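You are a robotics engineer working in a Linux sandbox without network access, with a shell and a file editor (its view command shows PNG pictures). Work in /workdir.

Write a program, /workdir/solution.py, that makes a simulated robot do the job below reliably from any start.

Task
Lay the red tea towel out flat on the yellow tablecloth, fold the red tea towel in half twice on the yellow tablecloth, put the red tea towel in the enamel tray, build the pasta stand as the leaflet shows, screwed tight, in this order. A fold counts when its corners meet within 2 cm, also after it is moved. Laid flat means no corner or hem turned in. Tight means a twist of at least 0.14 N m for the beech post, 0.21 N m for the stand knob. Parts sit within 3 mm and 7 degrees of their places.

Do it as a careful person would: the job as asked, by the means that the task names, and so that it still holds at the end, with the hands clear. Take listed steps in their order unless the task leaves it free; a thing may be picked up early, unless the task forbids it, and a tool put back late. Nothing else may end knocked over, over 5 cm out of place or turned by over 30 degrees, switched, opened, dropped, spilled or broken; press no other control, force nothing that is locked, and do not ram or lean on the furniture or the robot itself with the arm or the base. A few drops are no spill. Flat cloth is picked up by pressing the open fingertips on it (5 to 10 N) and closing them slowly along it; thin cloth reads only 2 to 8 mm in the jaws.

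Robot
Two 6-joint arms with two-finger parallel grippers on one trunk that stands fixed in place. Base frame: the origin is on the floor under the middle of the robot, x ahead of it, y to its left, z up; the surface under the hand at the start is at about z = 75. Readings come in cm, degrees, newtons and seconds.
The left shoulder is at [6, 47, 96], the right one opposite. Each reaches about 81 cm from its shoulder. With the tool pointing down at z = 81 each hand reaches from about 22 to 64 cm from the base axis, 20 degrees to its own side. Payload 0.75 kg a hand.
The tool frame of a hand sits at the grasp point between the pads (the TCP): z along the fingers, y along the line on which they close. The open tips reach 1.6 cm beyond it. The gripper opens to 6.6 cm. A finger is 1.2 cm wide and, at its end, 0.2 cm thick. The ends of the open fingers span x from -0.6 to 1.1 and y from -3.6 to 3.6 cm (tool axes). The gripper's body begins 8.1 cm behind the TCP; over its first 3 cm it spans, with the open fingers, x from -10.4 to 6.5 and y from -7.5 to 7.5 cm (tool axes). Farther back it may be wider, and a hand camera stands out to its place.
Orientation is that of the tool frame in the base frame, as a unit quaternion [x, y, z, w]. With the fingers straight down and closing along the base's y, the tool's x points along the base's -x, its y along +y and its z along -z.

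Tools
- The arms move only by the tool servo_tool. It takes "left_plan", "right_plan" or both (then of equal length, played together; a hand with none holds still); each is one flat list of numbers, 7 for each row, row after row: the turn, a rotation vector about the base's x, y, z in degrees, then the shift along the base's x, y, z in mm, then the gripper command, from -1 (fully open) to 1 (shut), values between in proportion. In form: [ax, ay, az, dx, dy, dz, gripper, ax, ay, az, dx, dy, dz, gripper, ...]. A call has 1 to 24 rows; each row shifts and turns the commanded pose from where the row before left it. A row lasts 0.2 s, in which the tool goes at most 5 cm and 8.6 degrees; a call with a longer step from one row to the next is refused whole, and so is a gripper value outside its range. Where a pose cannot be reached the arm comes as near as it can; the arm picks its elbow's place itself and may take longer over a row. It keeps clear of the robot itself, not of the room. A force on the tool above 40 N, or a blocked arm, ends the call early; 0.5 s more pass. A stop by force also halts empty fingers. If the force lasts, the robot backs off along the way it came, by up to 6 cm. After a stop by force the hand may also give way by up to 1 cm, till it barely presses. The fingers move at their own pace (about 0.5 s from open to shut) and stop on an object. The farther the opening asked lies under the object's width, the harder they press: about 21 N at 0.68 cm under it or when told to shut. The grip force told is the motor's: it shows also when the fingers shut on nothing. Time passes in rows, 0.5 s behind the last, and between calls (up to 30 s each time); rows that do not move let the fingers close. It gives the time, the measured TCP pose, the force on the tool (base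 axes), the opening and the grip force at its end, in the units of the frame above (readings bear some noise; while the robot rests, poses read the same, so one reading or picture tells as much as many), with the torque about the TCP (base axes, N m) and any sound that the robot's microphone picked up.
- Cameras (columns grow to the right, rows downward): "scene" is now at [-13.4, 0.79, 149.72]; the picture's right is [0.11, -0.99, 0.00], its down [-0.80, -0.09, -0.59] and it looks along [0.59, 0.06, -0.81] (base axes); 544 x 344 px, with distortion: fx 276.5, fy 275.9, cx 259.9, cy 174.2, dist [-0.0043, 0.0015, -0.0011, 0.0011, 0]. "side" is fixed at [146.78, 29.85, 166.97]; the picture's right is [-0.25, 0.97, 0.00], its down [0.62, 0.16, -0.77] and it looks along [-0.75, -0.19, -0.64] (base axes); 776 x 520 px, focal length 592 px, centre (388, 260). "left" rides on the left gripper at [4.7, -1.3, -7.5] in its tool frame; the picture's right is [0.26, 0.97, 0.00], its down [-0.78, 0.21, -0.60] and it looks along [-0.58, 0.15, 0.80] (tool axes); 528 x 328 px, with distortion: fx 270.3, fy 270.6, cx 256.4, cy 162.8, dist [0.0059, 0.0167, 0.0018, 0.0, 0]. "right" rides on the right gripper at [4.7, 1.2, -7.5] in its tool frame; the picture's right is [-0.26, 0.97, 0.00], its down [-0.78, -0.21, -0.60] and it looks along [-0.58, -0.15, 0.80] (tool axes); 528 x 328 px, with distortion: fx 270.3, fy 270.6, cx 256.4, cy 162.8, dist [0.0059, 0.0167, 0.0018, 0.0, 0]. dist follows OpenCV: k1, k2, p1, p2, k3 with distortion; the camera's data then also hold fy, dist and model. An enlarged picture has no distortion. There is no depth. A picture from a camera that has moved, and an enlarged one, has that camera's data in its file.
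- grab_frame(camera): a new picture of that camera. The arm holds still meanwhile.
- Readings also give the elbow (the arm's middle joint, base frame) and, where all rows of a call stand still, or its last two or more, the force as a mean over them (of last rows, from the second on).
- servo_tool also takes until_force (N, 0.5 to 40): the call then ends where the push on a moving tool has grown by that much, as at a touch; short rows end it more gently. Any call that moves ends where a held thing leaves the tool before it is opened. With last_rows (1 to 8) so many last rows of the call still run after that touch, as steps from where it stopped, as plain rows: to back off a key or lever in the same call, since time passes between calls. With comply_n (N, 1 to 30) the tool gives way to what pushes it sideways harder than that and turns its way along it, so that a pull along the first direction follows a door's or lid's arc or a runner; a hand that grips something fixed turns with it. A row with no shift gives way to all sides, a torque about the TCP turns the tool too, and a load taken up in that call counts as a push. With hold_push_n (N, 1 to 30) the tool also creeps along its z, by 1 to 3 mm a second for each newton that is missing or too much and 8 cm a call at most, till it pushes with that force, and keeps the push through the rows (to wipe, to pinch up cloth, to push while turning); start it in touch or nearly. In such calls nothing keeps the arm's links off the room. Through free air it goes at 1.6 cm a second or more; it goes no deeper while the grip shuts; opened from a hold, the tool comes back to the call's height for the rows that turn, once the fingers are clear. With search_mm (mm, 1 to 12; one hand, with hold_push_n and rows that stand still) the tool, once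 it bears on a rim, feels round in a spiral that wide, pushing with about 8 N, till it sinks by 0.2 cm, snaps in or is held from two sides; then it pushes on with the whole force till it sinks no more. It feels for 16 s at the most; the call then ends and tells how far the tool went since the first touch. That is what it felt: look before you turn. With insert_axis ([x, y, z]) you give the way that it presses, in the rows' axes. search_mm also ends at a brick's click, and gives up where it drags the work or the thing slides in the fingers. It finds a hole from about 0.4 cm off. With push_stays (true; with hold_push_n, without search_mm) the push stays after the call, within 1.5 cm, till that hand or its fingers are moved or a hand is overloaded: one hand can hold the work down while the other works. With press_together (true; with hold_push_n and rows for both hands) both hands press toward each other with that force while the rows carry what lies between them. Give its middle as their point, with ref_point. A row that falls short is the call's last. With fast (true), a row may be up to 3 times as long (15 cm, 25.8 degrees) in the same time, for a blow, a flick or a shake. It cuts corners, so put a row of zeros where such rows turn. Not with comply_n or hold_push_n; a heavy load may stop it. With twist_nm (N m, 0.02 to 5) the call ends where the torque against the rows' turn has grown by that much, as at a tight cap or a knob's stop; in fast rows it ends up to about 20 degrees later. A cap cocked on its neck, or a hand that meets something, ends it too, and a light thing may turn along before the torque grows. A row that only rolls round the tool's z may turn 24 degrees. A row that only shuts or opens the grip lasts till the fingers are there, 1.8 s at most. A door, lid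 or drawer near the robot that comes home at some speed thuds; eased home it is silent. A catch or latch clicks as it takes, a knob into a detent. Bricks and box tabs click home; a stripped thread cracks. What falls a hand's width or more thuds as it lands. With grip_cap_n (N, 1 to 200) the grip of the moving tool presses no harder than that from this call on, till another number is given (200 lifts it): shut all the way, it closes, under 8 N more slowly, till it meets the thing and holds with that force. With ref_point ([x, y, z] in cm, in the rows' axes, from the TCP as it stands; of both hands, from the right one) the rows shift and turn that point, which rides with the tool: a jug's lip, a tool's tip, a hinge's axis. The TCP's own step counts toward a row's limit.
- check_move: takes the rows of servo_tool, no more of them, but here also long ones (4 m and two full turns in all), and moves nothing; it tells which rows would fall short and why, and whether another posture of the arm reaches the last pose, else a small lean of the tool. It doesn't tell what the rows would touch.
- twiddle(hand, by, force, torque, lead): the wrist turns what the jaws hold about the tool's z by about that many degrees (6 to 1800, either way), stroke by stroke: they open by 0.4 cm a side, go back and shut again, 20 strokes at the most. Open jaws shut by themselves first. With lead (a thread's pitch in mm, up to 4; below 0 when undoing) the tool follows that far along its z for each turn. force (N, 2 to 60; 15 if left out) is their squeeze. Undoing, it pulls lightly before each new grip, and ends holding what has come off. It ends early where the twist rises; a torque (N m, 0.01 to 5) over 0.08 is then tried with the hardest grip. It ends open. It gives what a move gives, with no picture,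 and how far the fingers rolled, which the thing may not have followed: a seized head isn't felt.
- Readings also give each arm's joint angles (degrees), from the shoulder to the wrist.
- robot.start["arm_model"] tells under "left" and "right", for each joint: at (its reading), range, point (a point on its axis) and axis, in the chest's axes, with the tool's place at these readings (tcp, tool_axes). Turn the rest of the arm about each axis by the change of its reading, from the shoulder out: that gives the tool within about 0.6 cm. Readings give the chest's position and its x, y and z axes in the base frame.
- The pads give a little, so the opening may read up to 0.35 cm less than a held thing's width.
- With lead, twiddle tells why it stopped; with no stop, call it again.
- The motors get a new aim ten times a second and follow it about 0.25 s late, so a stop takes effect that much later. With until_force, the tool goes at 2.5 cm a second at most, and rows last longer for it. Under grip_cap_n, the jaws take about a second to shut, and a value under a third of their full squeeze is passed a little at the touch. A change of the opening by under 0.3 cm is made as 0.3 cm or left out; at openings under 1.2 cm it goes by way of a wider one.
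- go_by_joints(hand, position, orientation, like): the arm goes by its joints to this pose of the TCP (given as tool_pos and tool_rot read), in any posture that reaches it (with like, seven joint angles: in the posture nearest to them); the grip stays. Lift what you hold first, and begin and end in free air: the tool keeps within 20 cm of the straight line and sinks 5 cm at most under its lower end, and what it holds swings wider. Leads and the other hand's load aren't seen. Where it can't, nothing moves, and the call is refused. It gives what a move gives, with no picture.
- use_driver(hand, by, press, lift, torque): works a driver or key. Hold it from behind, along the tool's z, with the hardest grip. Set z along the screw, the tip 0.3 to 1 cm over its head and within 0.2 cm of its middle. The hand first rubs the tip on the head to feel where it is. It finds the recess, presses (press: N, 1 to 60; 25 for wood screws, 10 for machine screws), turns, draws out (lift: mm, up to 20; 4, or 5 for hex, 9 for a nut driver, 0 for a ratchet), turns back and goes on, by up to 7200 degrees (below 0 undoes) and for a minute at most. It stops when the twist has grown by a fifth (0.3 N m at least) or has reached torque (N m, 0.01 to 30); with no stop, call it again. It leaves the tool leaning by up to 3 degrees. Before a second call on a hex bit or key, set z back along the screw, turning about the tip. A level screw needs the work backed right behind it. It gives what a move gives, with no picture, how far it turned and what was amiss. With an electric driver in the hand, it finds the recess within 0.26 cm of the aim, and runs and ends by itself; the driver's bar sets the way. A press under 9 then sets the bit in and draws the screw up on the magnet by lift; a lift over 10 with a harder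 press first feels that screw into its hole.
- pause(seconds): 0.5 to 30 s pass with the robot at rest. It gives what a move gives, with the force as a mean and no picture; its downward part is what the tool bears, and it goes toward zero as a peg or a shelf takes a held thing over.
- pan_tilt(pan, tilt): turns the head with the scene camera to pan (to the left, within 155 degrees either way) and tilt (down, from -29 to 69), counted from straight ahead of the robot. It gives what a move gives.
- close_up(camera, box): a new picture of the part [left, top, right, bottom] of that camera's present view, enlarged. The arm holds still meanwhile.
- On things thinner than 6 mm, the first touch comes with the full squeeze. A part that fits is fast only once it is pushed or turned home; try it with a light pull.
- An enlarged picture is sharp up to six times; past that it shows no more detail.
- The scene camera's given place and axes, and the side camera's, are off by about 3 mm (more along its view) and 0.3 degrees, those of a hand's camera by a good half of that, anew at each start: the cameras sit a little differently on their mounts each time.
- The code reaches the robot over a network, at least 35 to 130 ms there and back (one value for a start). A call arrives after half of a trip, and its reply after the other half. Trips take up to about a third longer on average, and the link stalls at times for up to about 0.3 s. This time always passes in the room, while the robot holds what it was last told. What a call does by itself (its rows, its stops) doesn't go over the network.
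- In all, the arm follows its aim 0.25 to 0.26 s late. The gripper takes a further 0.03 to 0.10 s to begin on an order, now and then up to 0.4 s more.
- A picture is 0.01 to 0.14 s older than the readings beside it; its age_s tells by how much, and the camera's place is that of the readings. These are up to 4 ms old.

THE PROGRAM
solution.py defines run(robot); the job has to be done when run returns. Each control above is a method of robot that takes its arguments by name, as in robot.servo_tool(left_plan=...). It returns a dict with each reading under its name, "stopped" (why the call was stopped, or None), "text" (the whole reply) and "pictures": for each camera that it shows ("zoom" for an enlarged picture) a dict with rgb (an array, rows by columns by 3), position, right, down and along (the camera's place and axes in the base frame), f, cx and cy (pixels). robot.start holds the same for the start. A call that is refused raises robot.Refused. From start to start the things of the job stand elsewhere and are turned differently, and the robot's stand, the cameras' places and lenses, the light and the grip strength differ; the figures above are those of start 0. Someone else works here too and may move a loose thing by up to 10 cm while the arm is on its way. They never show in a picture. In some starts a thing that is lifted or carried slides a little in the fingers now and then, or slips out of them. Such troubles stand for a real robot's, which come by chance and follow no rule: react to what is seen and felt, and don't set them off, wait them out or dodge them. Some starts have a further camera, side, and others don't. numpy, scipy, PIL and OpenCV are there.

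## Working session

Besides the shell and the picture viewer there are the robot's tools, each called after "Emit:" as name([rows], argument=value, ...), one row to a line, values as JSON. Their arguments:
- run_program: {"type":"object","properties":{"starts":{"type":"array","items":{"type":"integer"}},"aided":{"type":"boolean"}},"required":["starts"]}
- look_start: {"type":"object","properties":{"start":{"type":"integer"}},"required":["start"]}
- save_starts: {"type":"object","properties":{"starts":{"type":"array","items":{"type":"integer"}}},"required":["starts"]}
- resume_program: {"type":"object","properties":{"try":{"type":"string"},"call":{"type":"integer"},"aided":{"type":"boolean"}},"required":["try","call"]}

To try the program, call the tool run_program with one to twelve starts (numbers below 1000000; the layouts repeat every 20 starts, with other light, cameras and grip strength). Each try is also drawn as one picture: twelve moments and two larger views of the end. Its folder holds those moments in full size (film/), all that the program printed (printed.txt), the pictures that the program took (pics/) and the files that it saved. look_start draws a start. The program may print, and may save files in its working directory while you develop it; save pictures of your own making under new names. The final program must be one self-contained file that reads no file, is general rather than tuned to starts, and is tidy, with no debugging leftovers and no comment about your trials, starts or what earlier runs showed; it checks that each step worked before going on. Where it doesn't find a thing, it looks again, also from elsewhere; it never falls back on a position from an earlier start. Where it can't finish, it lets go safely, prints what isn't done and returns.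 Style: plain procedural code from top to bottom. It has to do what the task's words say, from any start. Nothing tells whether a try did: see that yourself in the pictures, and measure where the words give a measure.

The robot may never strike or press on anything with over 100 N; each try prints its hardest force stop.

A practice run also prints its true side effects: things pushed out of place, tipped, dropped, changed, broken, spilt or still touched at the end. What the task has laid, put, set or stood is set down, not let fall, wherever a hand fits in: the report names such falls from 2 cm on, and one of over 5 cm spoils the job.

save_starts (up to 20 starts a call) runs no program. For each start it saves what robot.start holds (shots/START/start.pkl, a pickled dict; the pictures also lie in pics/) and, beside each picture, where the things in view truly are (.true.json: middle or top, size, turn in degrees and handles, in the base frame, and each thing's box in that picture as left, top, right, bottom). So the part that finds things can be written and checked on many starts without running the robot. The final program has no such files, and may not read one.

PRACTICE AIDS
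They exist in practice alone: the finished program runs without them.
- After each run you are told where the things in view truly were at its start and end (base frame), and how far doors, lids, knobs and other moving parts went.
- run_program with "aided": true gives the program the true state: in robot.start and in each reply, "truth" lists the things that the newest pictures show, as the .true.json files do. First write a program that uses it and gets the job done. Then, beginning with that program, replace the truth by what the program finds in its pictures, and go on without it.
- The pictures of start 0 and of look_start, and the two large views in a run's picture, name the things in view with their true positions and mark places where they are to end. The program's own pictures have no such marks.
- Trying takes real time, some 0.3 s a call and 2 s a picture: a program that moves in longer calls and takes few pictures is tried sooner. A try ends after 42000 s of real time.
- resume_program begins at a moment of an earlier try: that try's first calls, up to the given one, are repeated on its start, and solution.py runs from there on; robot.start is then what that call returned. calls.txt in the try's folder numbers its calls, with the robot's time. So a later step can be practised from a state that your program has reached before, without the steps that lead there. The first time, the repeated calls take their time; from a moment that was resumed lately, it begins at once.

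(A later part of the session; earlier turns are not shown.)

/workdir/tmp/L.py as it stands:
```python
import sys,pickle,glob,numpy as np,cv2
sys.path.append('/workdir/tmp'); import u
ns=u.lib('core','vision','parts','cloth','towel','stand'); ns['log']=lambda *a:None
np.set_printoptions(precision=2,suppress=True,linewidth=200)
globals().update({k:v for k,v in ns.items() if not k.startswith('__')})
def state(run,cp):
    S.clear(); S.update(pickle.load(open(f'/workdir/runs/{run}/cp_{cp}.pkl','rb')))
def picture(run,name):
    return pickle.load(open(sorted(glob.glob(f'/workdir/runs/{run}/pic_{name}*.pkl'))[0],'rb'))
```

```bash
cd /workdir && cat src/cloth.py src/main.py src/dev.py src/x.py src/t2.py src/t3.py; cat mk.sh build.py
```

```text
# ---------------------------------------------------------------- seeing the towel

AREA, CELL = ((16, 80), (-2, 76)), 0.2
TOWEL = (38.0, 28.0)
TRAY, RIM = (24.6, 19.1), 2.9


def disc(radius):
    n = 2 * int(round(radius / CELL)) + 1
    return cv2.getStructuringElement(cv2.MORPH_ELLIPSE, (n, n))


def cells(points):
    """Rows and columns in a map of the area."""
    return (np.asarray(points)[..., :2] - vec(AREA[0][0], AREA[1][0])) / CELL


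def places(cells, z=TABLE):
    xy = np.asarray(cells) * CELL + vec(AREA[0][0], AREA[1][0])
    return np.concatenate([xy, np.full_like(xy[..., :1], z)], -1)


def largest(mask):
    """The outline of the largest patch of a map, as rows and columns."""
    outlines = cv2.findContours(mask.astype(np.uint8), cv2.RETR_EXTERNAL, cv2.CHAIN_APPROX_NONE)[0]
    return max(outlines, key=cv2.contourArea)[:, 0, ::-1] if outlines else np.zeros((0, 2), int)


def filled(outline, like):
    return cv2.fillPoly(np.zeros(like.shape[:2], np.uint8), [np.round(outline[:, ::-1]).astype(np.int32)], 1) > 0


def tints(rgb, shown):
    """How much redder, bluer and lighter than the tablecloth each place is."""
    r, g, b = np.log(cv2.GaussianBlur(rgb.astype(np.float32) + 6, (0, 0), 0.7)).transpose(2, 0, 1)
    yellow = shown & (r - g < 0.35) & (g - b > 0.2) & (r > 4.7)
    return [c - np.median(c[yellow if yellow.any() else shown]) for c in (r - g, b - g, r)]


def table_map(pic, z=TABLE + 0.2):
    """Maps of where the picture shows the towel and the bare tablecloth."""
    rgb, _, shown = top_view(pic, z, CELL, AREA)
    redder, bluer, lighter = tints(rgb, shown)
    red = shown & (redder > 0.3) & (bluer > 0.12) & (lighter > -1.1)
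    checks = largest(cv2.morphologyEx(red.astype(np.uint8), cv2.MORPH_CLOSE, disc(1.3)))
    towel = np.zeros_like(red)
    if len(checks) > 40:
        core = filled(checks, red)
        near = cv2.dilate(core.astype(np.uint8), disc(1.8)) > 0
        usual = np.median(bluer[core])
        pale = (bluer > 0.55 * usual) & (bluer < usual + 0.09) & (lighter > -0.33)
        towel = filled(largest(cv2.morphologyEx((core | near & pale).astype(np.uint8), cv2.MORPH_OPEN, disc(0.2))), red)
    bare = shown & (abs(redder) < 0.2) & (bluer < 0.13 + 0.25 * np.minimum(lighter, 0))
    return dict(towel=towel, red=red, bare=bare, shown=shown, rgb=rgb, tints=(redder, bluer, lighter))


def four_corners(outline):
    """The four points of an outline that span the most of it, counter-clockwise from above."""
    hull = outline[ConvexHull(outline).vertices].astype(float)
    gap = hull[None] - hull[:, None]
    side = gap[:, :, None, 0] * gap[:, None, :, 1] - gap[:, :, None, 1] * gap[:, None, :, 0]
    a, c = np.unravel_index(np.argmax(side.max(2) - side.min(2)), side.shape[:2])
    return hull[[a, side[a, c].argmin(), c, side[a, c].argmax()]]


def corner_at(outline, guess, a, b):
    """The corner near guess whose edges leave it along a and b, and how much of its tip is missing; or None."""
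    near = outline[np.linalg.norm(outline - guess, axis=1) < 10]
    if len(near) < 30:
        return None
    tip, sides = near[np.argmin(near @ (a + b))], []
    for along, inward in ((a, b), (b, a)):
        far, off = (outline - tip) @ along, (outline - tip) @ inward
        on = (far > 3) & (far < 8) & (abs(off) < 3)
        if on.sum() < 12:
            return None
        slope, first = np.polyfit(far[on], off[on], 1)
        sides.append((tip + first * inward, along + slope * inward))
    (p, u), (q, v) = sides
    corner = p + u * np.linalg.lstsq(np.c_[u, -v], q - p, rcond=None)[0][0]
    return corner, np.linalg.norm(near - corner, axis=1).min()


def sharp_corners(outline, corners):
    """The corners of a four-sided outline more exactly, and the most that is missing of their tips."""
    found = [corner_at(outline, corners[k], unit(corners[k - 1] - corners[k]), unit(corners[k - 3] - corners[k])) or (corners[k], 9.0) for k in range(4)]
    return np.array([p if cut < 2 else corner for (p, cut), corner in zip(found, corners)]), max(cut for _, cut in found)


def sides_of(corners):
    return np.linalg.norm(np.roll(corners, -1, 0) - corners, axis=1)


def free_area(m):
    """Where the table begins along x, and where the board with the stand's parts ends along y."""
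    _, bluer, lighter = m["tints"]
    seen = m["shown"] & ~(cv2.dilate(m["towel"].astype(np.uint8), disc(1.0)) > 0)
    found = []
    for axis, tint, box in ((0, lighter, ((17, 8), (30, 60))), (1, lighter / 3 - bluer, ((30, -1), (56, 20)))):
        (top, left), (bottom, right) = cells(box).astype(int)
        steps = np.ma.masked_array(cv2.Sobel(cv2.GaussianBlur(tint, (0, 0), 1.5), -1, axis, 1 - axis), ~seen)[top:bottom, left:right]
        found.append(box[0][axis] + CELL * np.argmax(steps.filled(0).mean(1 - axis)) + 0.3)
    return found


def rim_near(blue, outline):
    """How well the tray's rim fits the blue places round that outline, and the tray's middle and the way its length points."""
    box = cv2.boxPoints(cv2.minAreaRect(outline.astype(np.float32)))
    best = at_height(places(box.mean(0)), TABLE), wrap(bearing(max(box[1] - box[0], box[2] - box[1], key=norm)) - 45, 180) + 45
    for step in (0.5, 0.15):
        line = np.arange(-6, 7) * step
        tries = [(best[0] + vec(x, y, 0), best[1] + 2 * a) for x in line for y in line for a in line[::2]]
        scores = sample(cv2.GaussianBlur(blue, (0, 0), 0.8 * step / CELL), cells([border(*t, TRAY, 2) for t in tries])[..., ::-1]).mean(1)
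        best = tries[np.argmax(scores)]
    return scores.max(), best


def tray_in(pic):
    """The middle of the tray, empty or with the towel in it, and the way its length points; or None."""
    m = table_map(pic, TABLE + RIM)
    redder, bluer, lighter = m["tints"]
    white = m["shown"] & (bluer > 0.2) & (redder < 0.02) & (lighter > -0.45) & ~m["towel"]
    found = [(0.04, None)]
    for dish in (white.astype(np.uint8), cv2.morphologyEx((white | m["towel"]).astype(np.uint8), cv2.MORPH_CLOSE, disc(1.5))):
        outline = largest(cv2.morphologyEx(dish, cv2.MORPH_OPEN, disc(1.5)))
        if len(outline) > 200 and (filled(outline, white) & white).sum() > 60 / CELL ** 2:
            blue = bluer - redder - lighter / 3
            found.append(rim_near(np.clip(blue - np.median(blue[filled(outline, white) & white]), 0, 0.3) * ~m["towel"], outline))
    log('rim', [round(float(f[0]), 3) for f in found])
    return max(found, key=lambda f: f[0])[1]


def rectangle(middle, yaw, size):
    """Corners counter-clockwise from the near right one."""
    return middle + np.array([a * size[0] * heading(yaw) + b * size[1] * heading(yaw + 90) for a, b in ((-1, -1), (1, -1), (1, 1), (-1, 1))]) / 2


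def border(middle, yaw, size, gap=0.0):
    """Points along the sides of a rectangle, but not within gap of its corners."""
    corners = rectangle(middle, yaw, size)
    ends = [(a + gap * unit(b - a), b - gap * unit(b - a)) for a, b in zip(corners, np.roll(corners, -1, 0))]
    return np.vstack([np.linspace(a, b, 14) for a, b in ends])




# ---------------------------------------------------------------- the job

def get_ready():
    """Finds the stand's parts, and learns from looking at them where each arm truly is."""
    mount_cameras(S["robot"].start)
    survey()
    for hand in HANDS:
        calibrate(hand, VIEWS[hand])
        log(hand, S['errors'][hand])
        park(hand)
    checkpoint('cal')


def give_up():
    """Sets down what the hands hold, and takes them clear."""
    for hand in HANDS:
        try:
            if S["grip"][hand] < S["opening"][hand] - 0.08 and tips(hand)[2] > TABLE + 2 and S["held"].get(hand, [""])[0] != "stand":
                shift(hand, (TABLE + 2 - tips(hand)[2]) * UP, until_force=12)
            let_go(hand, width=OPEN)
            park(hand, height=min(pose(hand)[0][2] + 6, TABLE + 40))
        except Failed as problem:
            print(f"The {hand} hand stays where it is: {problem}.")


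def run(robot):
    setup(robot)
    steps = {get_ready: "finding the things", tidy_towel: "laying the towel flat, folding it twice and putting it in the tray", build_stand: "building the pasta stand"}
    for step, what in list(steps.items()):
        try:
            step()
            del steps[step]
        except Failed as problem:
            log('FAILED', problem); checkpoint('failed')
            print(f"Gave up {what}, because {problem}.")
            give_up()
        if get_ready in steps:
            break
    print(f"Not done: {'; '.join(steps.values())}." if steps else "The folded towel is in the tray and the pasta stand is built.")


import pickle, base64, zlib, traceback, time
np.set_printoptions(precision=2, suppress=True, linewidth=200)
T0 = time.time()
def log(*a):
    with open('log.txt', 'a') as f:
        print(f"[{S.get('reply', {}).get('time_s', 0):.0f}#{S.get('calls', 0)} {time.time()-T0:.0f}]", *[round(x, 2) if isinstance(x, float) else x for x in a], file=f)
def lean_copy(x):
    if isinstance(x, dict):
        return {k: lean_copy(v) for k, v in x.items() if k not in ('robot', 'pictures', 'truth') and not isinstance(k, tuple) and not (k == 'rgb' and 'eye' in x)}
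    if isinstance(x, list): return [lean_copy(v) for v in x]
    return x
def checkpoint(name):
    pickle.dump(lean_copy(S), open(f'cp_{name}.pkl', 'wb')); log('checkpoint', name)
def dump(name, x):
    pickle.dump(x, open(name + '.pkl', 'wb'))
LIMIT = 900
_call = call
def call(name, **args):
    if time.time() - T0 > LIMIT: checkpoint('limit'); raise RuntimeError('time limit')
    r = _call(name, **args)
    S['calls'] = S.get('calls', 0) + 1
    if 'truth' in r: S['truth'] = r['truth']
    if r.get('stopped'): log('  stopped:', name, str(r['stopped'])[:150])
    return r
def truth(name=None):
    t = S['truth']; t = t['things'] if isinstance(t, dict) else t
    return t if name is None else next((o for o in t if name in o['name']), None)
def resume(robot):
    if not STATE: return False
    S.clear(); S.update(pickle.loads(zlib.decompress(base64.b64decode(STATE)))); S['robot'] = robot
    S.setdefault('held', {}); S.setdefault('built', []); S.setdefault('filled', []); S.setdefault('strays', set()); S.setdefault('aim', {h: forward(h, S['q'][h] + S['slack'][h])[1] for h in HANDS})
    return True
def keep(name, pic):
    dump(f"pic_{S['calls']:04d}_{name}", {k: v for k, v in pic.items() if not isinstance(k, tuple)})
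    return pic
_look = look
def look(camera, *a, **k):
    return keep(camera, _look(camera, *a, **k))
_follow = follow
def follow(ways, *a, **k):
    before = {h: (S['q'][h].copy(), S['slack'][h].copy()) for h in ways}
    r = _follow(ways, *a, **k)
    with open('moves.pkl', 'ab') as f:
        pickle.dump((S['calls'], before, {h: np.array(w) for h, w in ways.items()}, {h: (S['q'][h], S['slack'][h], S['force'][h], r[h + '_moment']) for h in ways}, k), f)
    return r
def text2(r):
    for l in r['text'].split('\n'):
        if any(k in l.lower() for k in ('sound', 'click', 'crack', 'thud', 'heard')): log('   |', l[:200])
def begin(robot, hands=HANDS):
    if resume(robot): return
    setup(robot); mount_cameras(robot.start); survey()
    log({k: v[0] for k, v in S['parts'].items()})
    for hand in hands:
        r = calibrate(hand, VIEWS[hand]); log(hand, len(r) // 6, S['errors'][hand], float(np.sqrt((r ** 2).mean())))
        park(hand)
    checkpoint('cal')
OFF = vec(0.4, 0.25, 0)
def tc():
    t = truth('tea towel'); c = np.array(t['own_corners'])[[1, 2, 3, 0]] + OFF
    return c
def tw(name, seen=None, side=False):
    if side: sv(name)
    try:
        t = truth('tea towel'); c = tc()
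        log(name, *[' '.join(f'{v:.1f}' for v in p) + ' |' for p in c], 'open', t['lies_open'], 'top', t['top_z'], '' if seen is None else 'seen ' + ' '.join('-' if p is None else '(%.1f %.1f)' % tuple((p[0] if isinstance(p, tuple) else p)[:2]) for p in seen))
    except Exception as e: log(name, 'no truth', seen)
def errs(name, pairs=((0, 1), (3, 2), (0, 3), (1, 2), (0, 2), (1, 3))):
    t = tc(); log('   ERR', name, *[f"{a}{b}:{np.linalg.norm(t[a] - t[b]):.1f}({(t[a] - t[b])[0]:.1f},{(t[a] - t[b])[1]:.1f})" for a, b in pairs])
def sv(name):
    if not S.get('noside'):
        try: dump(f"pic_{S['calls']+1:04d}_{name}_s", call('close_up', camera='side', box=[330, 130, 690, 371])['pictures']['zoom']['rgb'])
        except Exception as e: log(e)
def hs(name=''):
    log('   ', name, *[f"{h} {tips(h).round(1)} t{np.degrees(pose(h)[1][2, 1]):.2f} o{S['opening'][h]} F{S['force'][h].round(1)}" for h in S.get('hs', HANDS)])
def fresh(robot):
    old = pickle.loads(zlib.decompress(base64.b64decode(STATE)))
    setup(robot); mount_cameras(robot.start)
    for k in ('errors', 'mount', 'parts'): S[k] = old[k]
    follow(lines({'left': [(shoulder('left') + vec(27, 12, 3), tool(20))], 'right': [(shoulder('right') + vec(22, 33, 3), tool(50))]}, 4.5)); point_head(8, 50)
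def again(robot, calls):
    # resume at any call: calibration from the stored state, readings from robot.start
    resume(robot); note(robot.start); S['calls'] = calls
    for h in HANDS:
        S['slack'][h] = np.zeros(6); S['grip'][h] = 0 if S['opening'][h] < 1.5 else S['opening'][h]
def tp(name):
    if name == 'rod':
        h = truth('hub'); rods = [o for o in S['truth'] if 'rod' in o['name'] and o['centre'][2] > 80]
        return h and log('   rods', *[f"{bearing(vec(*o['centre']) - h['centre']):.0f}:{ROD + FACE - apart(o['centre'], h['centre']):.2f}/{o['tilt']}" for o in rods])
    for o in S['truth']:
        if name in o['name']: log('   true', o['name'], np.array(o['centre']) + OFF, {k: v for k, v in o.items() if k not in ('name', 'centre', 'size', 'box')})
def sz(name, p, r=15):
    try:
        c = prepared(call('grab_frame', camera='side')['pictures']['side']) if 'side' not in S['lens'] else S['lens']['side']
        S['lens']['side'] = c; u = project(c, p); w = max(r * c['f'] / norm(p - c['eye']), 44)
        dump(f"pic_{S['calls']+1:04d}_{name}_s", call('close_up', camera='side', box=[int(u[0] - 1.49 * w), int(u[1] - w), int(u[0] + 1.49 * w), int(u[1] + w)])['pictures']['zoom']['rgb'])
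    except Exception as e: log(e)
def text(r): log('   |', ' '.join(l for l in r['text'].split('\n') if not any(k in l for k in ('_tool_', 'elbow', 'joint', 'chest', 'head pan', 'time_s', 'right_')))[:600])
def top_check(pattern, lengths, over):
    c = see_towel()['corners']; total = lengths - 2 * (c[1:3, 0] - S['edge'] + 0.5)
    sides, top = overhang([b[::-1] for b in pattern], total - 0.7 - over)
    log('TOP', top, 'bottom', over, 'total', total, 'sides', sides[:, 1])
def errs(name):
    t = tc(); d = {(a, b): t[a] - t[b] for a, b in ((0, 1), (3, 2), (0, 3), (1, 2), (0, 2), (1, 3))}
    d = {k: v for k, v in d.items() if norm(v) < 12}; w = max([norm(v) for v in d.values()] + [0]); name += " W%.1f" % w; d = {k: v for k, v in d.items() if len(d) < 6 or k[0] == 0}
    if d: log('   ERR', name, *[f"{a}{b}:{norm(v):.1f}({v[0]:.1f},{v[1]:.1f})" for (a, b), v in d.items()])
def close2(drifts, push, gentle):
    for _ in range(3):
        openings = np.linspace(max(S["opening"][hand] for hand in drifts), 1.9, 9)
        if bear({hand: sum((row((ORIGIN, LEVEL), ((a - b) * drift, LEVEL), b) for a, b in zip(openings, openings[1:])), []) for hand, drift in drifts.items()}, push):
            break
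    follow(lines({hand: [(pose(hand)[0] + 0.3 * UP, pose(hand)[1])] for hand in drifts}), rest=0)
    S["grip"].update(dict.fromkeys(drifts, 0))
    call("servo_tool", **{hand + "_plan": still([0]) for hand in drifts})
    hs('shut')
def errs(name):
    t = tc(); d = {(a, b): t[a] - t[b] for a, b in ((0, 1), (3, 2), (0, 3), (1, 2), (0, 2), (1, 3))}
    d = {k: v for k, v in d.items() if norm(v) < 12}; w = max([norm(v) for v in d.values()] + [0]); name += " W%.1f" % w; d = {k: v for k, v in d.items() if len(d) < 6 or k[0] == 0}
    if d: log('   ERR', name, *[f"{a}{b}:{norm(v):.1f}({v[0]:.1f},{v[1]:.1f},{v[2]:.1f})" for (a, b), v in d.items()])
def film(*names):
    global tw
    tw0 = tw
    def tw(name, *a):
        tw0(name, *a)
        if name in names: look('scene', box_corners((18, 42), (11, 47), (TABLE - 3, TABLE + 3)))
import os
try: START = int(os.getcwd().split('start')[-1])
except ValueError: START = 0
def peek(on):
    if on: look('left')
def views(corner, yaw):
    # the corner stack from two sides
    for a in (-50, -110):
        R = tool(yaw + a); p = at_height(corner, TABLE + 6.5) + 0.0 * heading(yaw + a)
        travel({'left': fingertips('left', p, 5, yaw + a, 0)}, TABLE + 7, opening=OPEN); look('left'); tw('before')
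LIMIT = 1500
def build_stand(): pass
_attempt = attempt
def attempt(step, *a, tries=3):
    if step is move_tray and a[0] is S.get('home'): return
    return _attempt(step, *a, tries=1 if step is fold_and_stow else 4 if step is lay_flat else 2)
BITE[2], LEAD[2] = [(4.5, 0.3), (5.0, 0.3), (4.5, 0.8), (4.0, 0.4)][START // 20 % 4]
def even_up_on_table():
    errs('F2'); pat_corners(3); c = see_towel()['corners']; views(c[3], 0)
def even_up_in_tray():
    c = tc(); corner = at_height(c[3], 75.4); pat(corner, heading(-45)); views(corner, 0)
    c = tc()
    if c[3, 0] - c[2, 0] > 1.2:
        middle, yaw = see_tray()
        even_up(middle - 7 * heading(yaw - 90) + 9.5 * heading(yaw) + 0.4 * UP, yaw - 90); pat(at_height(tc()[3], 75.4), heading(-45))
LIMIT = 5200
K = START % 20 + 10 * (START // 20 % 2)
SPARE[1] = [vec(0.85, 1.45), vec(0.6, 1.7)][K % 2]
BITE[2] = (3.6, 3.9, 4.2)[K % 3]
SPARE[2] = vec(1, 1) * (0.2, -0.2)[K // 2 % 2]
SLACK = (0.6, 1.2)[K // 4 % 2]
_lay = lay_flat
def lay_flat():
    if not S.get('said'): S['said'] = 1; log('VARIANT', SPARE[1][1], BITE[2], '%4.1f' % SPARE[2][0], SLACK)
    return _lay()
_attempt = attempt
def attempt(step, *a, tries=3):
    return _attempt(step, *a, tries=1 if step is fold_and_stow else 5 if step is lay_flat else 1 if step is draw_into_tray else tries)
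def state(name, yaw):
    c = tc(); e = c - c[0]; o, l = e @ heading(yaw + 90), e @ heading(yaw); w = max(norm(a - b) for a in c for b in c)
    log('STATE %-5s o%5.1f%5.1f%5.1f l%5.1f%5.1f%5.1f z%4.1f%4.1f W%3.1f' % (name, *o[1:], *l[1:], *e[2:, 2], w)); return o, l, e[:, 2], w
def even_up_in_tray():
    middle, yaw = see_tray(); off = at_height(middle - OFF - truth('tray').get('centre', truth('tray').get('top')), 0); log('off', off)
    o, l, z, w = state('in', yaw)
    if w > 6: return
    for k in range(3):
        gap = o[:3].max() - o[3]
        if gap > 0.8:
            inset = max(0.25, gap - 1.4)
            even_up(at_height(tc()[3] + off, 75.4), yaw - 90, by=gap - inset + SLACK, inset=inset); look('left'); o, l, z, w = state('jog', yaw)
        if z[3] > 1.0:
            pat(at_height(tc()[3] + off, 75.4), heading(yaw - 135)); o, l, z, w = state('pat', yaw)
        if w < 1.5 or gap <= 0.8: break
    views(tc()[3] + off, yaw - 90); tw('end')
#!/bin/sh
# mk.sh EXP [cp]: x.py + exp
cat src/x.py src/$1.py > src/_e.py && python3 build.py _e ${2:-runs/011_start0/cp_cal.pkl}
import sys,zlib,base64,pickle
# build.py exp [checkpoint.pkl]
parts=['core','vision','parts','cloth','towel','stand','main']
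import os
s=''.join(open(f'src/{p}.py').read() for p in parts if os.path.exists(f'src/{p}.py'))
if len(sys.argv)>1:
    st=''
    if len(sys.argv)>2:
        raw=open(sys.argv[2],'rb').read();st=base64.b64encode(zlib.compress(raw)).decode();print('call',pickle.loads(raw)['calls'])
    s+=open('src/dev.py').read()+f'STATE={st!r}\n'+open(f'src/{sys.argv[1]}.py').read()
open('solution.py','w').write(s);compile(s,'solution.py','exec')
```

```bash
cd /workdir && cat src/vision.py; cat tmp/ph.py tmp/ph2.py
```

```text
# ---------------------------------------------------------------- pictures

def prepared(picture):
    pic = dict(picture)
    pic["eye"] = np.array(pic["position"], float)
    pic["axes"] = Rotation.from_matrix(np.array([pic["right"], pic["down"], pic["along"]], float).T).as_matrix()
    pic["size"] = vec(*pic["rgb"].shape[1::-1])
    return pic


def project(pic, points):
    """Pixel places (whole numbers are pixel middles) of points in the base frame."""
    c = (np.asarray(points, float) - pic["eye"]) @ pic["axes"]
    depth = np.maximum(c[..., 2], 0.5)
    x, y = c[..., 0] / depth, c[..., 1] / depth
    if pic.get("dist") is not None:
        k1, k2, p1, p2, k3 = pic["dist"]
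        r2 = np.minimum(x * x + y * y, 4)
        s = 1 + r2 * (k1 + r2 * (k2 + r2 * k3))
        x, y = x * s + 2 * p1 * x * y + p2 * (r2 + 2 * x * x), y * s + p1 * (r2 + 2 * y * y) + 2 * p2 * x * y
    return np.stack([pic["cx"] - 0.5 + pic["f"] * x, pic["cy"] - 0.5 + pic.get("fy", pic["f"]) * y], -1)


def rays(pic, pixels):
    pixels = np.asarray(pixels, float)
    K = np.array([[pic["f"], 0, pic["cx"] - 0.5], [0, pic.get("fy", pic["f"]), pic["cy"] - 0.5], [0, 0, 1]])
    dist = np.array(pic["dist"], float) if pic.get("dist") is not None else None
    xy = cv2.undistortPoints(pixels.reshape(-1, 1, 2), K, dist).reshape(pixels.shape)
    return unit(np.concatenate([xy, np.ones_like(xy[..., :1])], -1) @ pic["axes"].T)


def on_level(pic, pixels, z):
    """Where the lines of sight through pixels meet the height z."""
    d = rays(pic, pixels)
    return pic["eye"] + d * ((z - pic["eye"][2]) / d[..., 2:])


def sample(image, pixels):
    shape = pixels.shape[:-1]
    flat = pixels.reshape(shape[0], -1, 2).astype(np.float32)
    out = cv2.remap(image, flat[..., 0], flat[..., 1], cv2.INTER_LINEAR, borderMode=cv2.BORDER_REPLICATE)
    return out.reshape(shape + image.shape[2:])


def inside(pic, pixels, margin=0):
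    return ((pixels >= margin) & (pixels <= pic["size"] - 1 - margin)).all(-1)


# ---------------------------------------------------------------- shapes and their edges

def across(axis):
    """Two unit vectors at right angles to axis and to each other."""
    u = unit(np.cross(axis, np.eye(3)[np.argmin(abs(axis))]))
    return u, np.cross(axis, u)


def drum(a, b, radius, rims=(1, 1), sides=True):
    """A cylinder from a to b; rims tells which of its ends show as edges."""
    a, b = np.array(a, float), np.array(b, float)
    axis = unit(b - a)
    u, v = across(axis)
    angles = np.arange(16) * np.pi / 8
    normals = np.vstack([np.outer(np.cos(angles), u) + np.outer(np.sin(angles), v), axis, -axis])
    offsets = normals @ a + np.r_[np.full(16, radius * 0.97), norm(b - a), 0]
    return dict(circles=[(c, axis, radius) for c, shown in zip((a, b), rims) if shown],
                tubes=[(a, b, radius)] if sides else [], hull=(normals, offsets))


def ring(centre, axis, radius):
    return dict(circles=[(np.array(centre, float), np.array(axis, float), radius)])


def octagon(radius, low, high):
    """An upright eight-sided block; radius goes to the middle of its faces."""
    corners = np.array([heading(22.5 + 45 * k) for k in range(8)]) * radius / np.cos(np.pi / 8)
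    lines = [(corners[k] + z * UP, corners[k - 1] + z * UP) for k in range(8) for z in (low, high)]
    lines += [(c + low * UP, c + high * UP) for c in corners]
    normals = np.array([heading(45 * k) for k in range(8)] + [UP, -UP])
    return dict(lines=lines, hull=(normals, np.r_[np.full(8, radius), high, -low]))


def block(corners):
    """The convex body round the corners; it only hides things."""
    faces = np.unique(ConvexHull(corners).equations.round(6), axis=0)
    return dict(hull=(faces[:, :3], -faces[:, 3]))


def placed(shapes, p, R):
    """The shapes turned by R and shifted by p."""
    out = []
    for s in shapes:
        t = dict(circles=[(R @ c + p, R @ n, r) for c, n, r in s.get("circles", ())],
                 tubes=[(R @ a + p, R @ b + p, r) for a, b, r in s.get("tubes", ())],
                 lines=[(R @ a + p, R @ b + p) for a, b in s.get("lines", ())])
        if "hull" in s:
            normals = s["hull"][0] @ R.T
            t["hull"] = normals, s["hull"][1] + normals @ p
        out.append(t)
    return out


def hidden(points, eye, shapes):
    """Which points have one of the shapes between them and the eye."""
    out = np.zeros(len(points), bool)
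    for s in shapes:
        if "hull" in s:
            normals, offsets = s["hull"]
            room = offsets - 0.015 - points @ normals.T
            speed = (eye - points) @ normals.T
            t = room / np.where(abs(speed) < 1e-9, 1e-9, speed)
            enter = np.where(speed < 0, t, 0).max(1).clip(0)
            leave = np.where(speed >= 0, t, 1).min(1).clip(None, 1)
            out |= enter < leave
    return out


def edges(pic, shapes, covers=(), spacing=5):
    """Points on the visible edges of shapes, their pixels, and the edges' normals in the picture."""
    eye, points, ways = pic["eye"], [np.zeros((0, 3))], [np.zeros((0, 3))]

    def count(length, at):
        return int(np.clip(length * pic["f"] / max(norm(at - eye), 3) / spacing, 4, 120))

    for s in shapes:
        lines = list(s.get("lines", ()))
        for a, b, r in s.get("tubes", ()):
            axis = unit(b - a)
            toward = eye - a - axis * ((eye - a) @ axis)
            c = min(r / (norm(toward) + 1e-9), 1)
            for side in (-1, 1):
                offset = r * (c * unit(toward) + side * np.sqrt(1 - c * c) * np.cross(axis, unit(toward)))
                lines.append((a + offset, b + offset))
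        for a, b in lines:
            n = count(norm(b - a), (a + b) / 2)
            points.append(a + np.outer((np.arange(n) + 0.5) / n, b - a))
            ways.append(np.tile(unit(b - a), (n, 1)))
        for c, axis, r in s.get("circles", ()):
            u, v = across(axis)
            angles = np.linspace(0, 2 * np.pi, max(16, count(6.3 * r, c)), endpoint=False)
            points.append(c + r * (np.outer(np.cos(angles), u) + np.outer(np.sin(angles), v)))
            ways.append(np.outer(-np.sin(angles), u) + np.outer(np.cos(angles), v))
    points, ways = np.vstack(points), np.vstack(ways)
    pixels = project(pic, points)
    keep = inside(pic, pixels, 3) & ~hidden(points, eye, [*shapes, *covers, *pic.get("covers", ())])
    points, ways, pixels = points[keep], ways[keep], pixels[keep]
    along = unit(project(pic, points + 0.01 * ways) - pixels)
    return points, pixels, along[:, ::-1] * (1, -1)


def slopes(pic, blur=1.2):
    """The picture's colour gradients, in a scale that weighs dark and bright parts alike."""
    if ("slopes", blur) not in pic:
        rgb = np.sqrt(pic["rgb"].astype(np.float32) + 8)
        grey = rgb.mean(-1)
        layers = cv2.GaussianBlur(np.dstack([grey, 1.5 * (rgb[..., 0] - rgb[..., 1]), 1.2 * (rgb[..., 1] - rgb[..., 2])]), (0, 0), blur)
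        pic["slopes", blur] = [cv2.Sobel(layers, cv2.CV_32F, *d, scale=blur / 8) for d in ((1, 0), (0, 1))]
    return pic["slopes", blur]


def edge_strength(pic, pixels, normals, blur=1.2):
    """How clearly an edge with the given normal runs through each pixel, from 0 to 1."""
    gx, gy = (sample(g, pixels) for g in slopes(pic, blur))
    nx, ny = normals[..., :1], normals[..., 1:]
    through = np.linalg.norm(gx * nx + gy * ny, axis=-1)
    aside = np.linalg.norm(gy * nx - gx * ny, axis=-1)
    strength = np.maximum(through - 1.2 * aside, 0)
    return strength / (strength + 0.22), through


def best_shift(pic, pixels, normals, reach):
    """The shift of up to reach pixels that lays most of the given edge points on edges."""
    step = max(1.5, reach / 14)
    blur = max(1.2, round(step * 0.7))
    line = np.arange(-reach, reach + 0.1, step)
    shifts = np.stack(np.meshgrid(line, line), -1).reshape(-1, 2)
    every = slice(None, None, len(pixels) // 200 + 1)
    score = edge_strength(pic, shifts[:, None] + pixels[every], normals[None, every], blur)[0].mean(1)
    return shifts[np.argmax(score * (1 - 0.1 * (shifts ** 2).sum(1) / reach ** 2))], step


def fit(pics, shapes, p, R, loose, reach, covers=(), frame=LEVEL):
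    """Moves the shapes from the pose p, R onto the edges in the pictures.

    loose gives how far off the pose may be along (cm) and about (degrees) the axes of frame, and
    reach how far to search (cm). Returns the pose, the share of the outline that was found, and how
    firmly the edges hold each of the six ways to move.
    """
    loose = np.array(loose, float) + 1e-4
    p0, R0, x = np.array(p, float), R, np.zeros(6)
    reaches = [reach * pic["f"] / norm(p0 - pic["eye"]) for pic in pics]
    share, widths = 0.0, None
    for turn in range(10):
        p, R = p0 + frame @ x[:3], rot(frame @ x[3:]) @ R0
        now = placed(shapes, p, R)
        rows, gaps, weights, found = [], [], [], []
        for k, pic in enumerate(pics):
            points, pixels, normals = edges(pic, now, covers)
            if len(points) < 8:
                continue
            moves = [np.tile(a, (len(points), 1)) for a in frame.T] + [np.radians(np.cross(a, points - p)) for a in frame.T]
            rows.append(np.stack([((project(pic, points + 0.01 * m) - pixels) * normals).sum(1) * 100 for m in moves], 1))
            if turn == 0:
                shift, step = best_shift(pic, pixels, normals, max(reaches[k], 3))
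                widths = max(widths or 0, 3 * step, min(reaches[k] / 3, 14))
                gaps.append(normals @ shift)
                weights.append(np.ones(len(points)))
                continue
            width = max(widths * 0.7 ** (turn - 1), 2.0)
            offsets = np.arange(-np.ceil(2 * width), np.ceil(2 * width) + 0.1, 0.5)
            strength, slope = edge_strength(pic, pixels[:, None] + offsets[:, None] * normals[:, None], normals[:, None])
            peak = (slope >= np.roll(slope, 1, 1)) & (slope >= np.roll(slope, -1, 1))
            peak[:, [0, -1]] = False
            best = np.argmax(peak * strength * np.exp(-0.5 * (offsets / width) ** 2), 1)
            each = np.arange(len(points))
            a, b, c = (slope[each, np.clip(best + d, 0, len(offsets) - 1)] for d in (-1, 0, 1))
            gap = offsets[best] + 0.25 * np.clip((a - c) / (a - 2 * b + c - 1e-9), -1, 1)
            weight = (peak * strength)[each, best]
            gaps.append(gap)
            weights.append(weight ** 2 / (1 + (2 * gap / width) ** 2))
            found.append((weight > 0.25) & (abs(gap) < 2))
        if not rows:
            return p0, R0, 0.0, np.zeros((6, 6))
        A, gaps, weights = np.vstack(rows), np.concatenate(gaps), np.concatenate(weights) * 0.5
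        prior, firmness = 1 / loose ** 2, A.T @ (A * weights[:, None])
        x += np.linalg.solve(firmness + np.diag(prior), A.T @ (weights * gaps) - prior * x)
        share = float(np.concatenate(found).mean()) if found else 0.0
    return p0 + frame @ x[:3], rot(frame @ x[3:]) @ R0, share, firmness


# ---------------------------------------------------------------- the hands as the cameras see them

def finger_edges(opening):
    lines = []
    for side in (-1, 1):
        near, far, root, outer, back = (vec(x, side * (opening / 2 + y), z) for x, y, z in (
            (0.84, 0, 1.6), (-0.13, 0, 1.6), (-1.76, 0.45, -3), (0.84, 0.17, 1.6), (1.41, 1.4, -1.2)))
        lines += [(near + 0.15 * (far - near), far + 0.15 * (near - far)),
                  (far + 0.06 * (root - far), root), (outer + 0.06 * (back - outer), back)]
    return [dict(lines=lines)]


def finger_bodies(opening):
    bodies = []
    for side in (-1, 1):
        for corners in ([(0.95, -0.08, 1.72), (-0.25, -0.08, 1.72), (0.95, 0.3, 1.72), (-0.25, 0.3, 1.72), (2.2, 0.1, -3),
                         (1.9, 2.4, -3), (-1.9, 0.35, -3), (-1.9, 2.4, -3), (-3.0, 0.6, -6.2), (-3.0, 3, -6.2), (0, 0.6, -6.2)],
                        [(x, y, z) for y in (0.45, 2.6) for x, z in ((1.6, -2.5), (2.6, -3.8), (2.9, -4.6), (2.7, -5.6), (1.6, -7), (-1, -7))]):
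            bodies.append(block([(x, side * (opening / 2 + y), z) for x, y, z in corners]))
    return bodies


def box_corners(xs, ys, zs):
    return [(x, y, z) for x in xs for y in ys for z in zs]


def hand_bodies(hand):
    """What of a hand and its forearm may hide things from another camera."""
    p, R = pose(hand)
    elbow = vec(*S["reply"][hand + "_elbow"])
    bodies = finger_bodies(S["opening"][hand]) + [
        block(box_corners((-3, 3), (-7.7, 7.7), (-10, -7))), block(box_corners((-3.5, 3.5), (-3.5, 3.5), (-23, -9))),
        block(box_corners((-10.8, -3), (-2.6, 2.6), (-14, -7.5))), block(box_corners((3, 6.6), (-2.6, 2.6), (-10, -6.8)))]
    arm = [drum(p - 20 * R[:, 2], elbow, 4, (0, 0), False), drum(elbow, shoulder(hand), 4, (0, 0), False)]
    return placed(bodies, p, R) + arm


def mount_cameras(start):
    """Where each hand camera sits on its tool: as it is told, and as it is, judged by the fingers that it shows."""
    for hand in HANDS:
        pic = prepared(start["pictures"][hand])
        p, R, _ = forward(hand, S["q"][hand])
        told = R.T @ (pic["eye"] - p), R.T @ pic["axes"]
        S["mount"][hand] = dict(told=told, eye=told[0], axes=told[1], tries=[])
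        S["lens"][hand] = pic
    S["lens"]["scene"] = prepared(start["pictures"]["scene"])


def check_mount(hand, pic):
    """Corrects the camera's place on the tool by where the open fingers lie in its picture."""
    mount = S["mount"][hand]
    view = dict(pic, eye=mount["told"][0], axes=mount["axes"], covers=())
    off, _, share, _ = fit([view], finger_edges(S["opening"][hand]), ORIGIN, LEVEL, (0.3, 0.3, 0.3, 0, 0, 0), 0.7)
    if share > 0.75:
        mount["tries"].append(mount["told"][0] - off)
        mount["eye"] = np.median(mount["tries"], 0)


def aimed(camera, picture):
    """A picture with its camera where that really is, and with the hands that may hide things in it."""
    pic = prepared(picture)
    if camera == "scene":
        pic["covers"] = hand_bodies("left") + hand_bodies("right")
        return pic
    mount = S["mount"][camera]
    R = pic["axes"] @ mount["told"][1].T
    pic["q"] = inverse(camera, pic["eye"] - R @ mount["told"][0], R, S["q"][camera], forward)[0]
    pic["hand"], pic["opening"], pic["others"] = camera, S["opening"][camera], hand_bodies(other(camera))
    return mounted(pic)


def mounted(pic):
    """Sets a hand camera's picture where the arm model puts that camera."""
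    mount, (p, R, _) = S["mount"][pic["hand"]], actual(pic["hand"], pic["q"])
    pic["eye"], pic["axes"] = p + R @ mount["eye"], R @ mount["axes"]
    pic["covers"] = placed(finger_bodies(pic["opening"]), p, R) + pic["others"]
    return pic


def other(hand):
    return HANDS[1 - HANDS.index(hand)]


def whole_view(camera):
    """The camera's whole view as it stands now, without taking a picture."""
    if camera == "scene":
        return S["lens"]["scene"]
    p, R = pose(camera)
    return dict(S["lens"][camera], eye=p + R @ S["mount"][camera]["eye"], axes=R @ S["mount"][camera]["axes"])


def look(camera, points=None, margin=1.0):
    """A new picture; with points, enlarged to show them and margin cm round them."""
    if points is not None:
        view, points = whole_view(camera), np.atleast_2d(points)
        pixels = project(view, points)
        room = margin * view["f"] / norm(points.mean(0) - view["eye"])
        low, high = np.maximum(pixels.min(0) - room, 0), np.minimum(pixels.max(0) + room, view["size"])
        share = max(((high - low) / view["size"]).max(), 1 / 6)
        if share < 0.85:
            size = share * view["size"]
            corner = np.clip((low + high - size) / 2, 0, view["size"] - size)
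            box = [int(v) for v in np.r_[corner, corner + size].round()]
            return aimed(camera, call("close_up", camera=camera, box=box)["pictures"]["zoom"])
    return aimed(camera, call("grab_frame", camera=camera)["pictures"][camera])


def point_head(pan, tilt):
    call("pan_tilt", pan=pan, tilt=tilt)
    S["lens"]["scene"] = prepared(call("grab_frame", camera="scene")["pictures"]["scene"])


def viewpoint(hand, target, yaw, lean, distance, slant=22):
    """The tool pose from which the hand camera has target at that distance, clear of the fingers."""
    R = tool(yaw, lean)
    eye = S["mount"][hand]["eye"]
    way = unit(vec(-np.tan(np.radians(slant)), -eye[1] / 9, 1))
    return target - R @ (eye + distance * way), R


def park(*hands, height=TABLE + 20):
    """Takes hands up and out of the scene camera's way."""
    sides = {hand: np.sign(shoulder(hand)[1]) for hand in hands or HANDS}
    travel({hand: (shoulder(hand) + vec(25, 8 * side, 9), tool(15 * side)) for hand, side in sides.items()}, height)
import sys,re; sys.path.append('/workdir/tmp')
from L import *
def C(l): return np.array(l.split('] seen ')[1].split('open')[0].replace('|','').split(),float).reshape(4,3)
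def seen_after(d,cp,before=False):
    L=open(d+'/log.txt').read().split('\n'); i=next((i for i,l in enumerate(L) if l.endswith('checkpoint '+cp)),None)
    if i is None: return None
    l=next((l for l in (L[i::-1] if before else L[i:]) if '] seen ' in l),None)
    if l is None: return None
    n=int(re.search(r'#(\d+)',l)[1]); f=[f for f in sorted(glob.glob(d+'/pic_*_scene.pkl')) if int(f[-14:-10])<=n][-1]
    return pickle.load(open(f,'rb')),C(l)
ns['tw']=lambda *a:None
def stripes(m,point,way,period,size=1.5):
    xy=places(np.argwhere(m['towel']))-point; w=np.exp(-(xy[:,:2]**2).sum(1)/(2*size**2)); red=m['tints'][0][m['towel']]
    red=red-np.average(red,weights=w)
    return np.average(red*np.exp(2j*np.pi*(xy@way)/period),weights=w)/np.sqrt(np.average(red**2,weights=w))
if __name__=='__main__':
  for d in sorted(glob.glob('/workdir/runs/14[678]_start*')):
    r=seen_after(d,'flat',True)
    if not r: continue
    t=towel_in(r[0]); m=table_map(r[0]); c=t['corners']; out=[]
    ps=np.arange(2.7,3.4,0.01)
    for way in (unit(c[1]-c[0]+c[2]-c[3]),unit(c[3]-c[0]+c[2]-c[1])):
        out.append(ps[np.argmax([abs(stripes(m,c.mean(0),way,p,7)) for p in ps])])
    for k in range(4):
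        a,b=unit(c[k^1]-c[k]),unit(c[3-k]-c[k])
        for way in (a,b):
            z=stripes(m,c[k]+3.5*(a+b),way,3.05); out.append((3.5+np.angle(z)/2/np.pi*3.05)%3.05)
    print(d[-12:],np.array(out),sides_of(c).round(1))
from ph import *
ims=[]
def edge_at(outline,point,inward,half=1.0):
    e=outline-point; return (e@inward)[abs(e@np.cross(UP,inward))<half].min()
def phase(m,outline,point,inward,deep):
    p=point+edge_at(outline,point,inward)*inward
    return stripes(m,p+deep*inward,inward,3.0,1.2)*np.exp(2j*np.pi*deep/3)
for d in sorted(glob.glob('/workdir/runs/14[678]_start*')):
    r0,r=seen_after(d,'flat',True),seen_after(d,'fold2')
    if not r or np.ptp(r[1],axis=0).max()>13: continue
    t=towel_in(r0[0]); m=table_map(r0[0]); c=t['corners']; ref=[]
    for k in (2,3):
        a,b=c[k],c[(k+1)%4]; inward=np.cross(UP,unit(b-a))
        ref.append(np.mean([phase(m,t['outline'],p,inward,2.0) for p in np.linspace(a,b,10)[1:-1]]))
    t=towel_in(r[0]); m=table_map(r[0]); c=t['corners']; o=t['outline']; T=r[1]
    v=unit(c[2]-c[1]); u=np.cross(UP,v)
    low=o[np.argmax(o@(u+0.35*v))]
    zo=stripes(m,low-2*v-4.2*u,-u,3.0,1.2)*np.exp(2j*np.pi*4.2/3)/ref[0]
    zl=stripes(m,low-2.5*v-3.5*u,-v,3.0,1.2)*np.exp(2j*np.pi*2.5/3)/ref[1]
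    go=(np.angle(zo)/2/np.pi*3)%3; gl=(np.angle(zl)/2/np.pi*3+2)%3-2
    top=low-go*u-gl*v
    eye=r[0]['eye']; A=eye+(T-eye)*((75.2-eye[2])/(T[:,2]-eye[2]))[:,None]
    k=np.argmax(T[:3]@(u+0.35*v))
    print(d[-12:],(np.angle(ref)/2/np.pi*3%3).round(2),'gap %.1f %.1f'%(go,gl),'amp %.2f %.2f'%(abs(zo),abs(zl)),'app %.1f %.1f'%((A[k]-A[3])@u,(A[k]-A[3])@v),'true %.1f %.1f z%.1f'%((T[k]-T[3])@u,(T[k]-T[3])@v,T[3,2]-T[k,2]),'c%d'%k,'low err',(low-A[k])[:2],
      'E %.1f c2-c0 %.1f'%(-edge_at(o,low-3*v,u),(T[2]-T[0])@u))
    cc=(o.min(0)+o.max(0))/2; x0,y0=cc[0]-11,cc[1]-13; im=top_view(r[0],75.2,0.075,((x0,x0+22),(y0,y0+26)))[0][:290,:344].astype(np.uint8).copy()
    for p,col in [(low,(0,0,255)),(top,(0,255,0)),(A[3],(0,0,0))]: cv2.circle(im,(int((p[1]-y0)/.075),int((p[0]-x0)/.075)),3,col,-1)
    ims.append(np.ascontiguousarray(im[::-1,::-1,::-1]))
while len(ims)%6: ims.append(ims[0]*0)
cv2.imwrite('/workdir/tmp/m.png',np.vstack([np.hstack(ims[i:i+6]) for i in range(0,len(ims),6)]))
```

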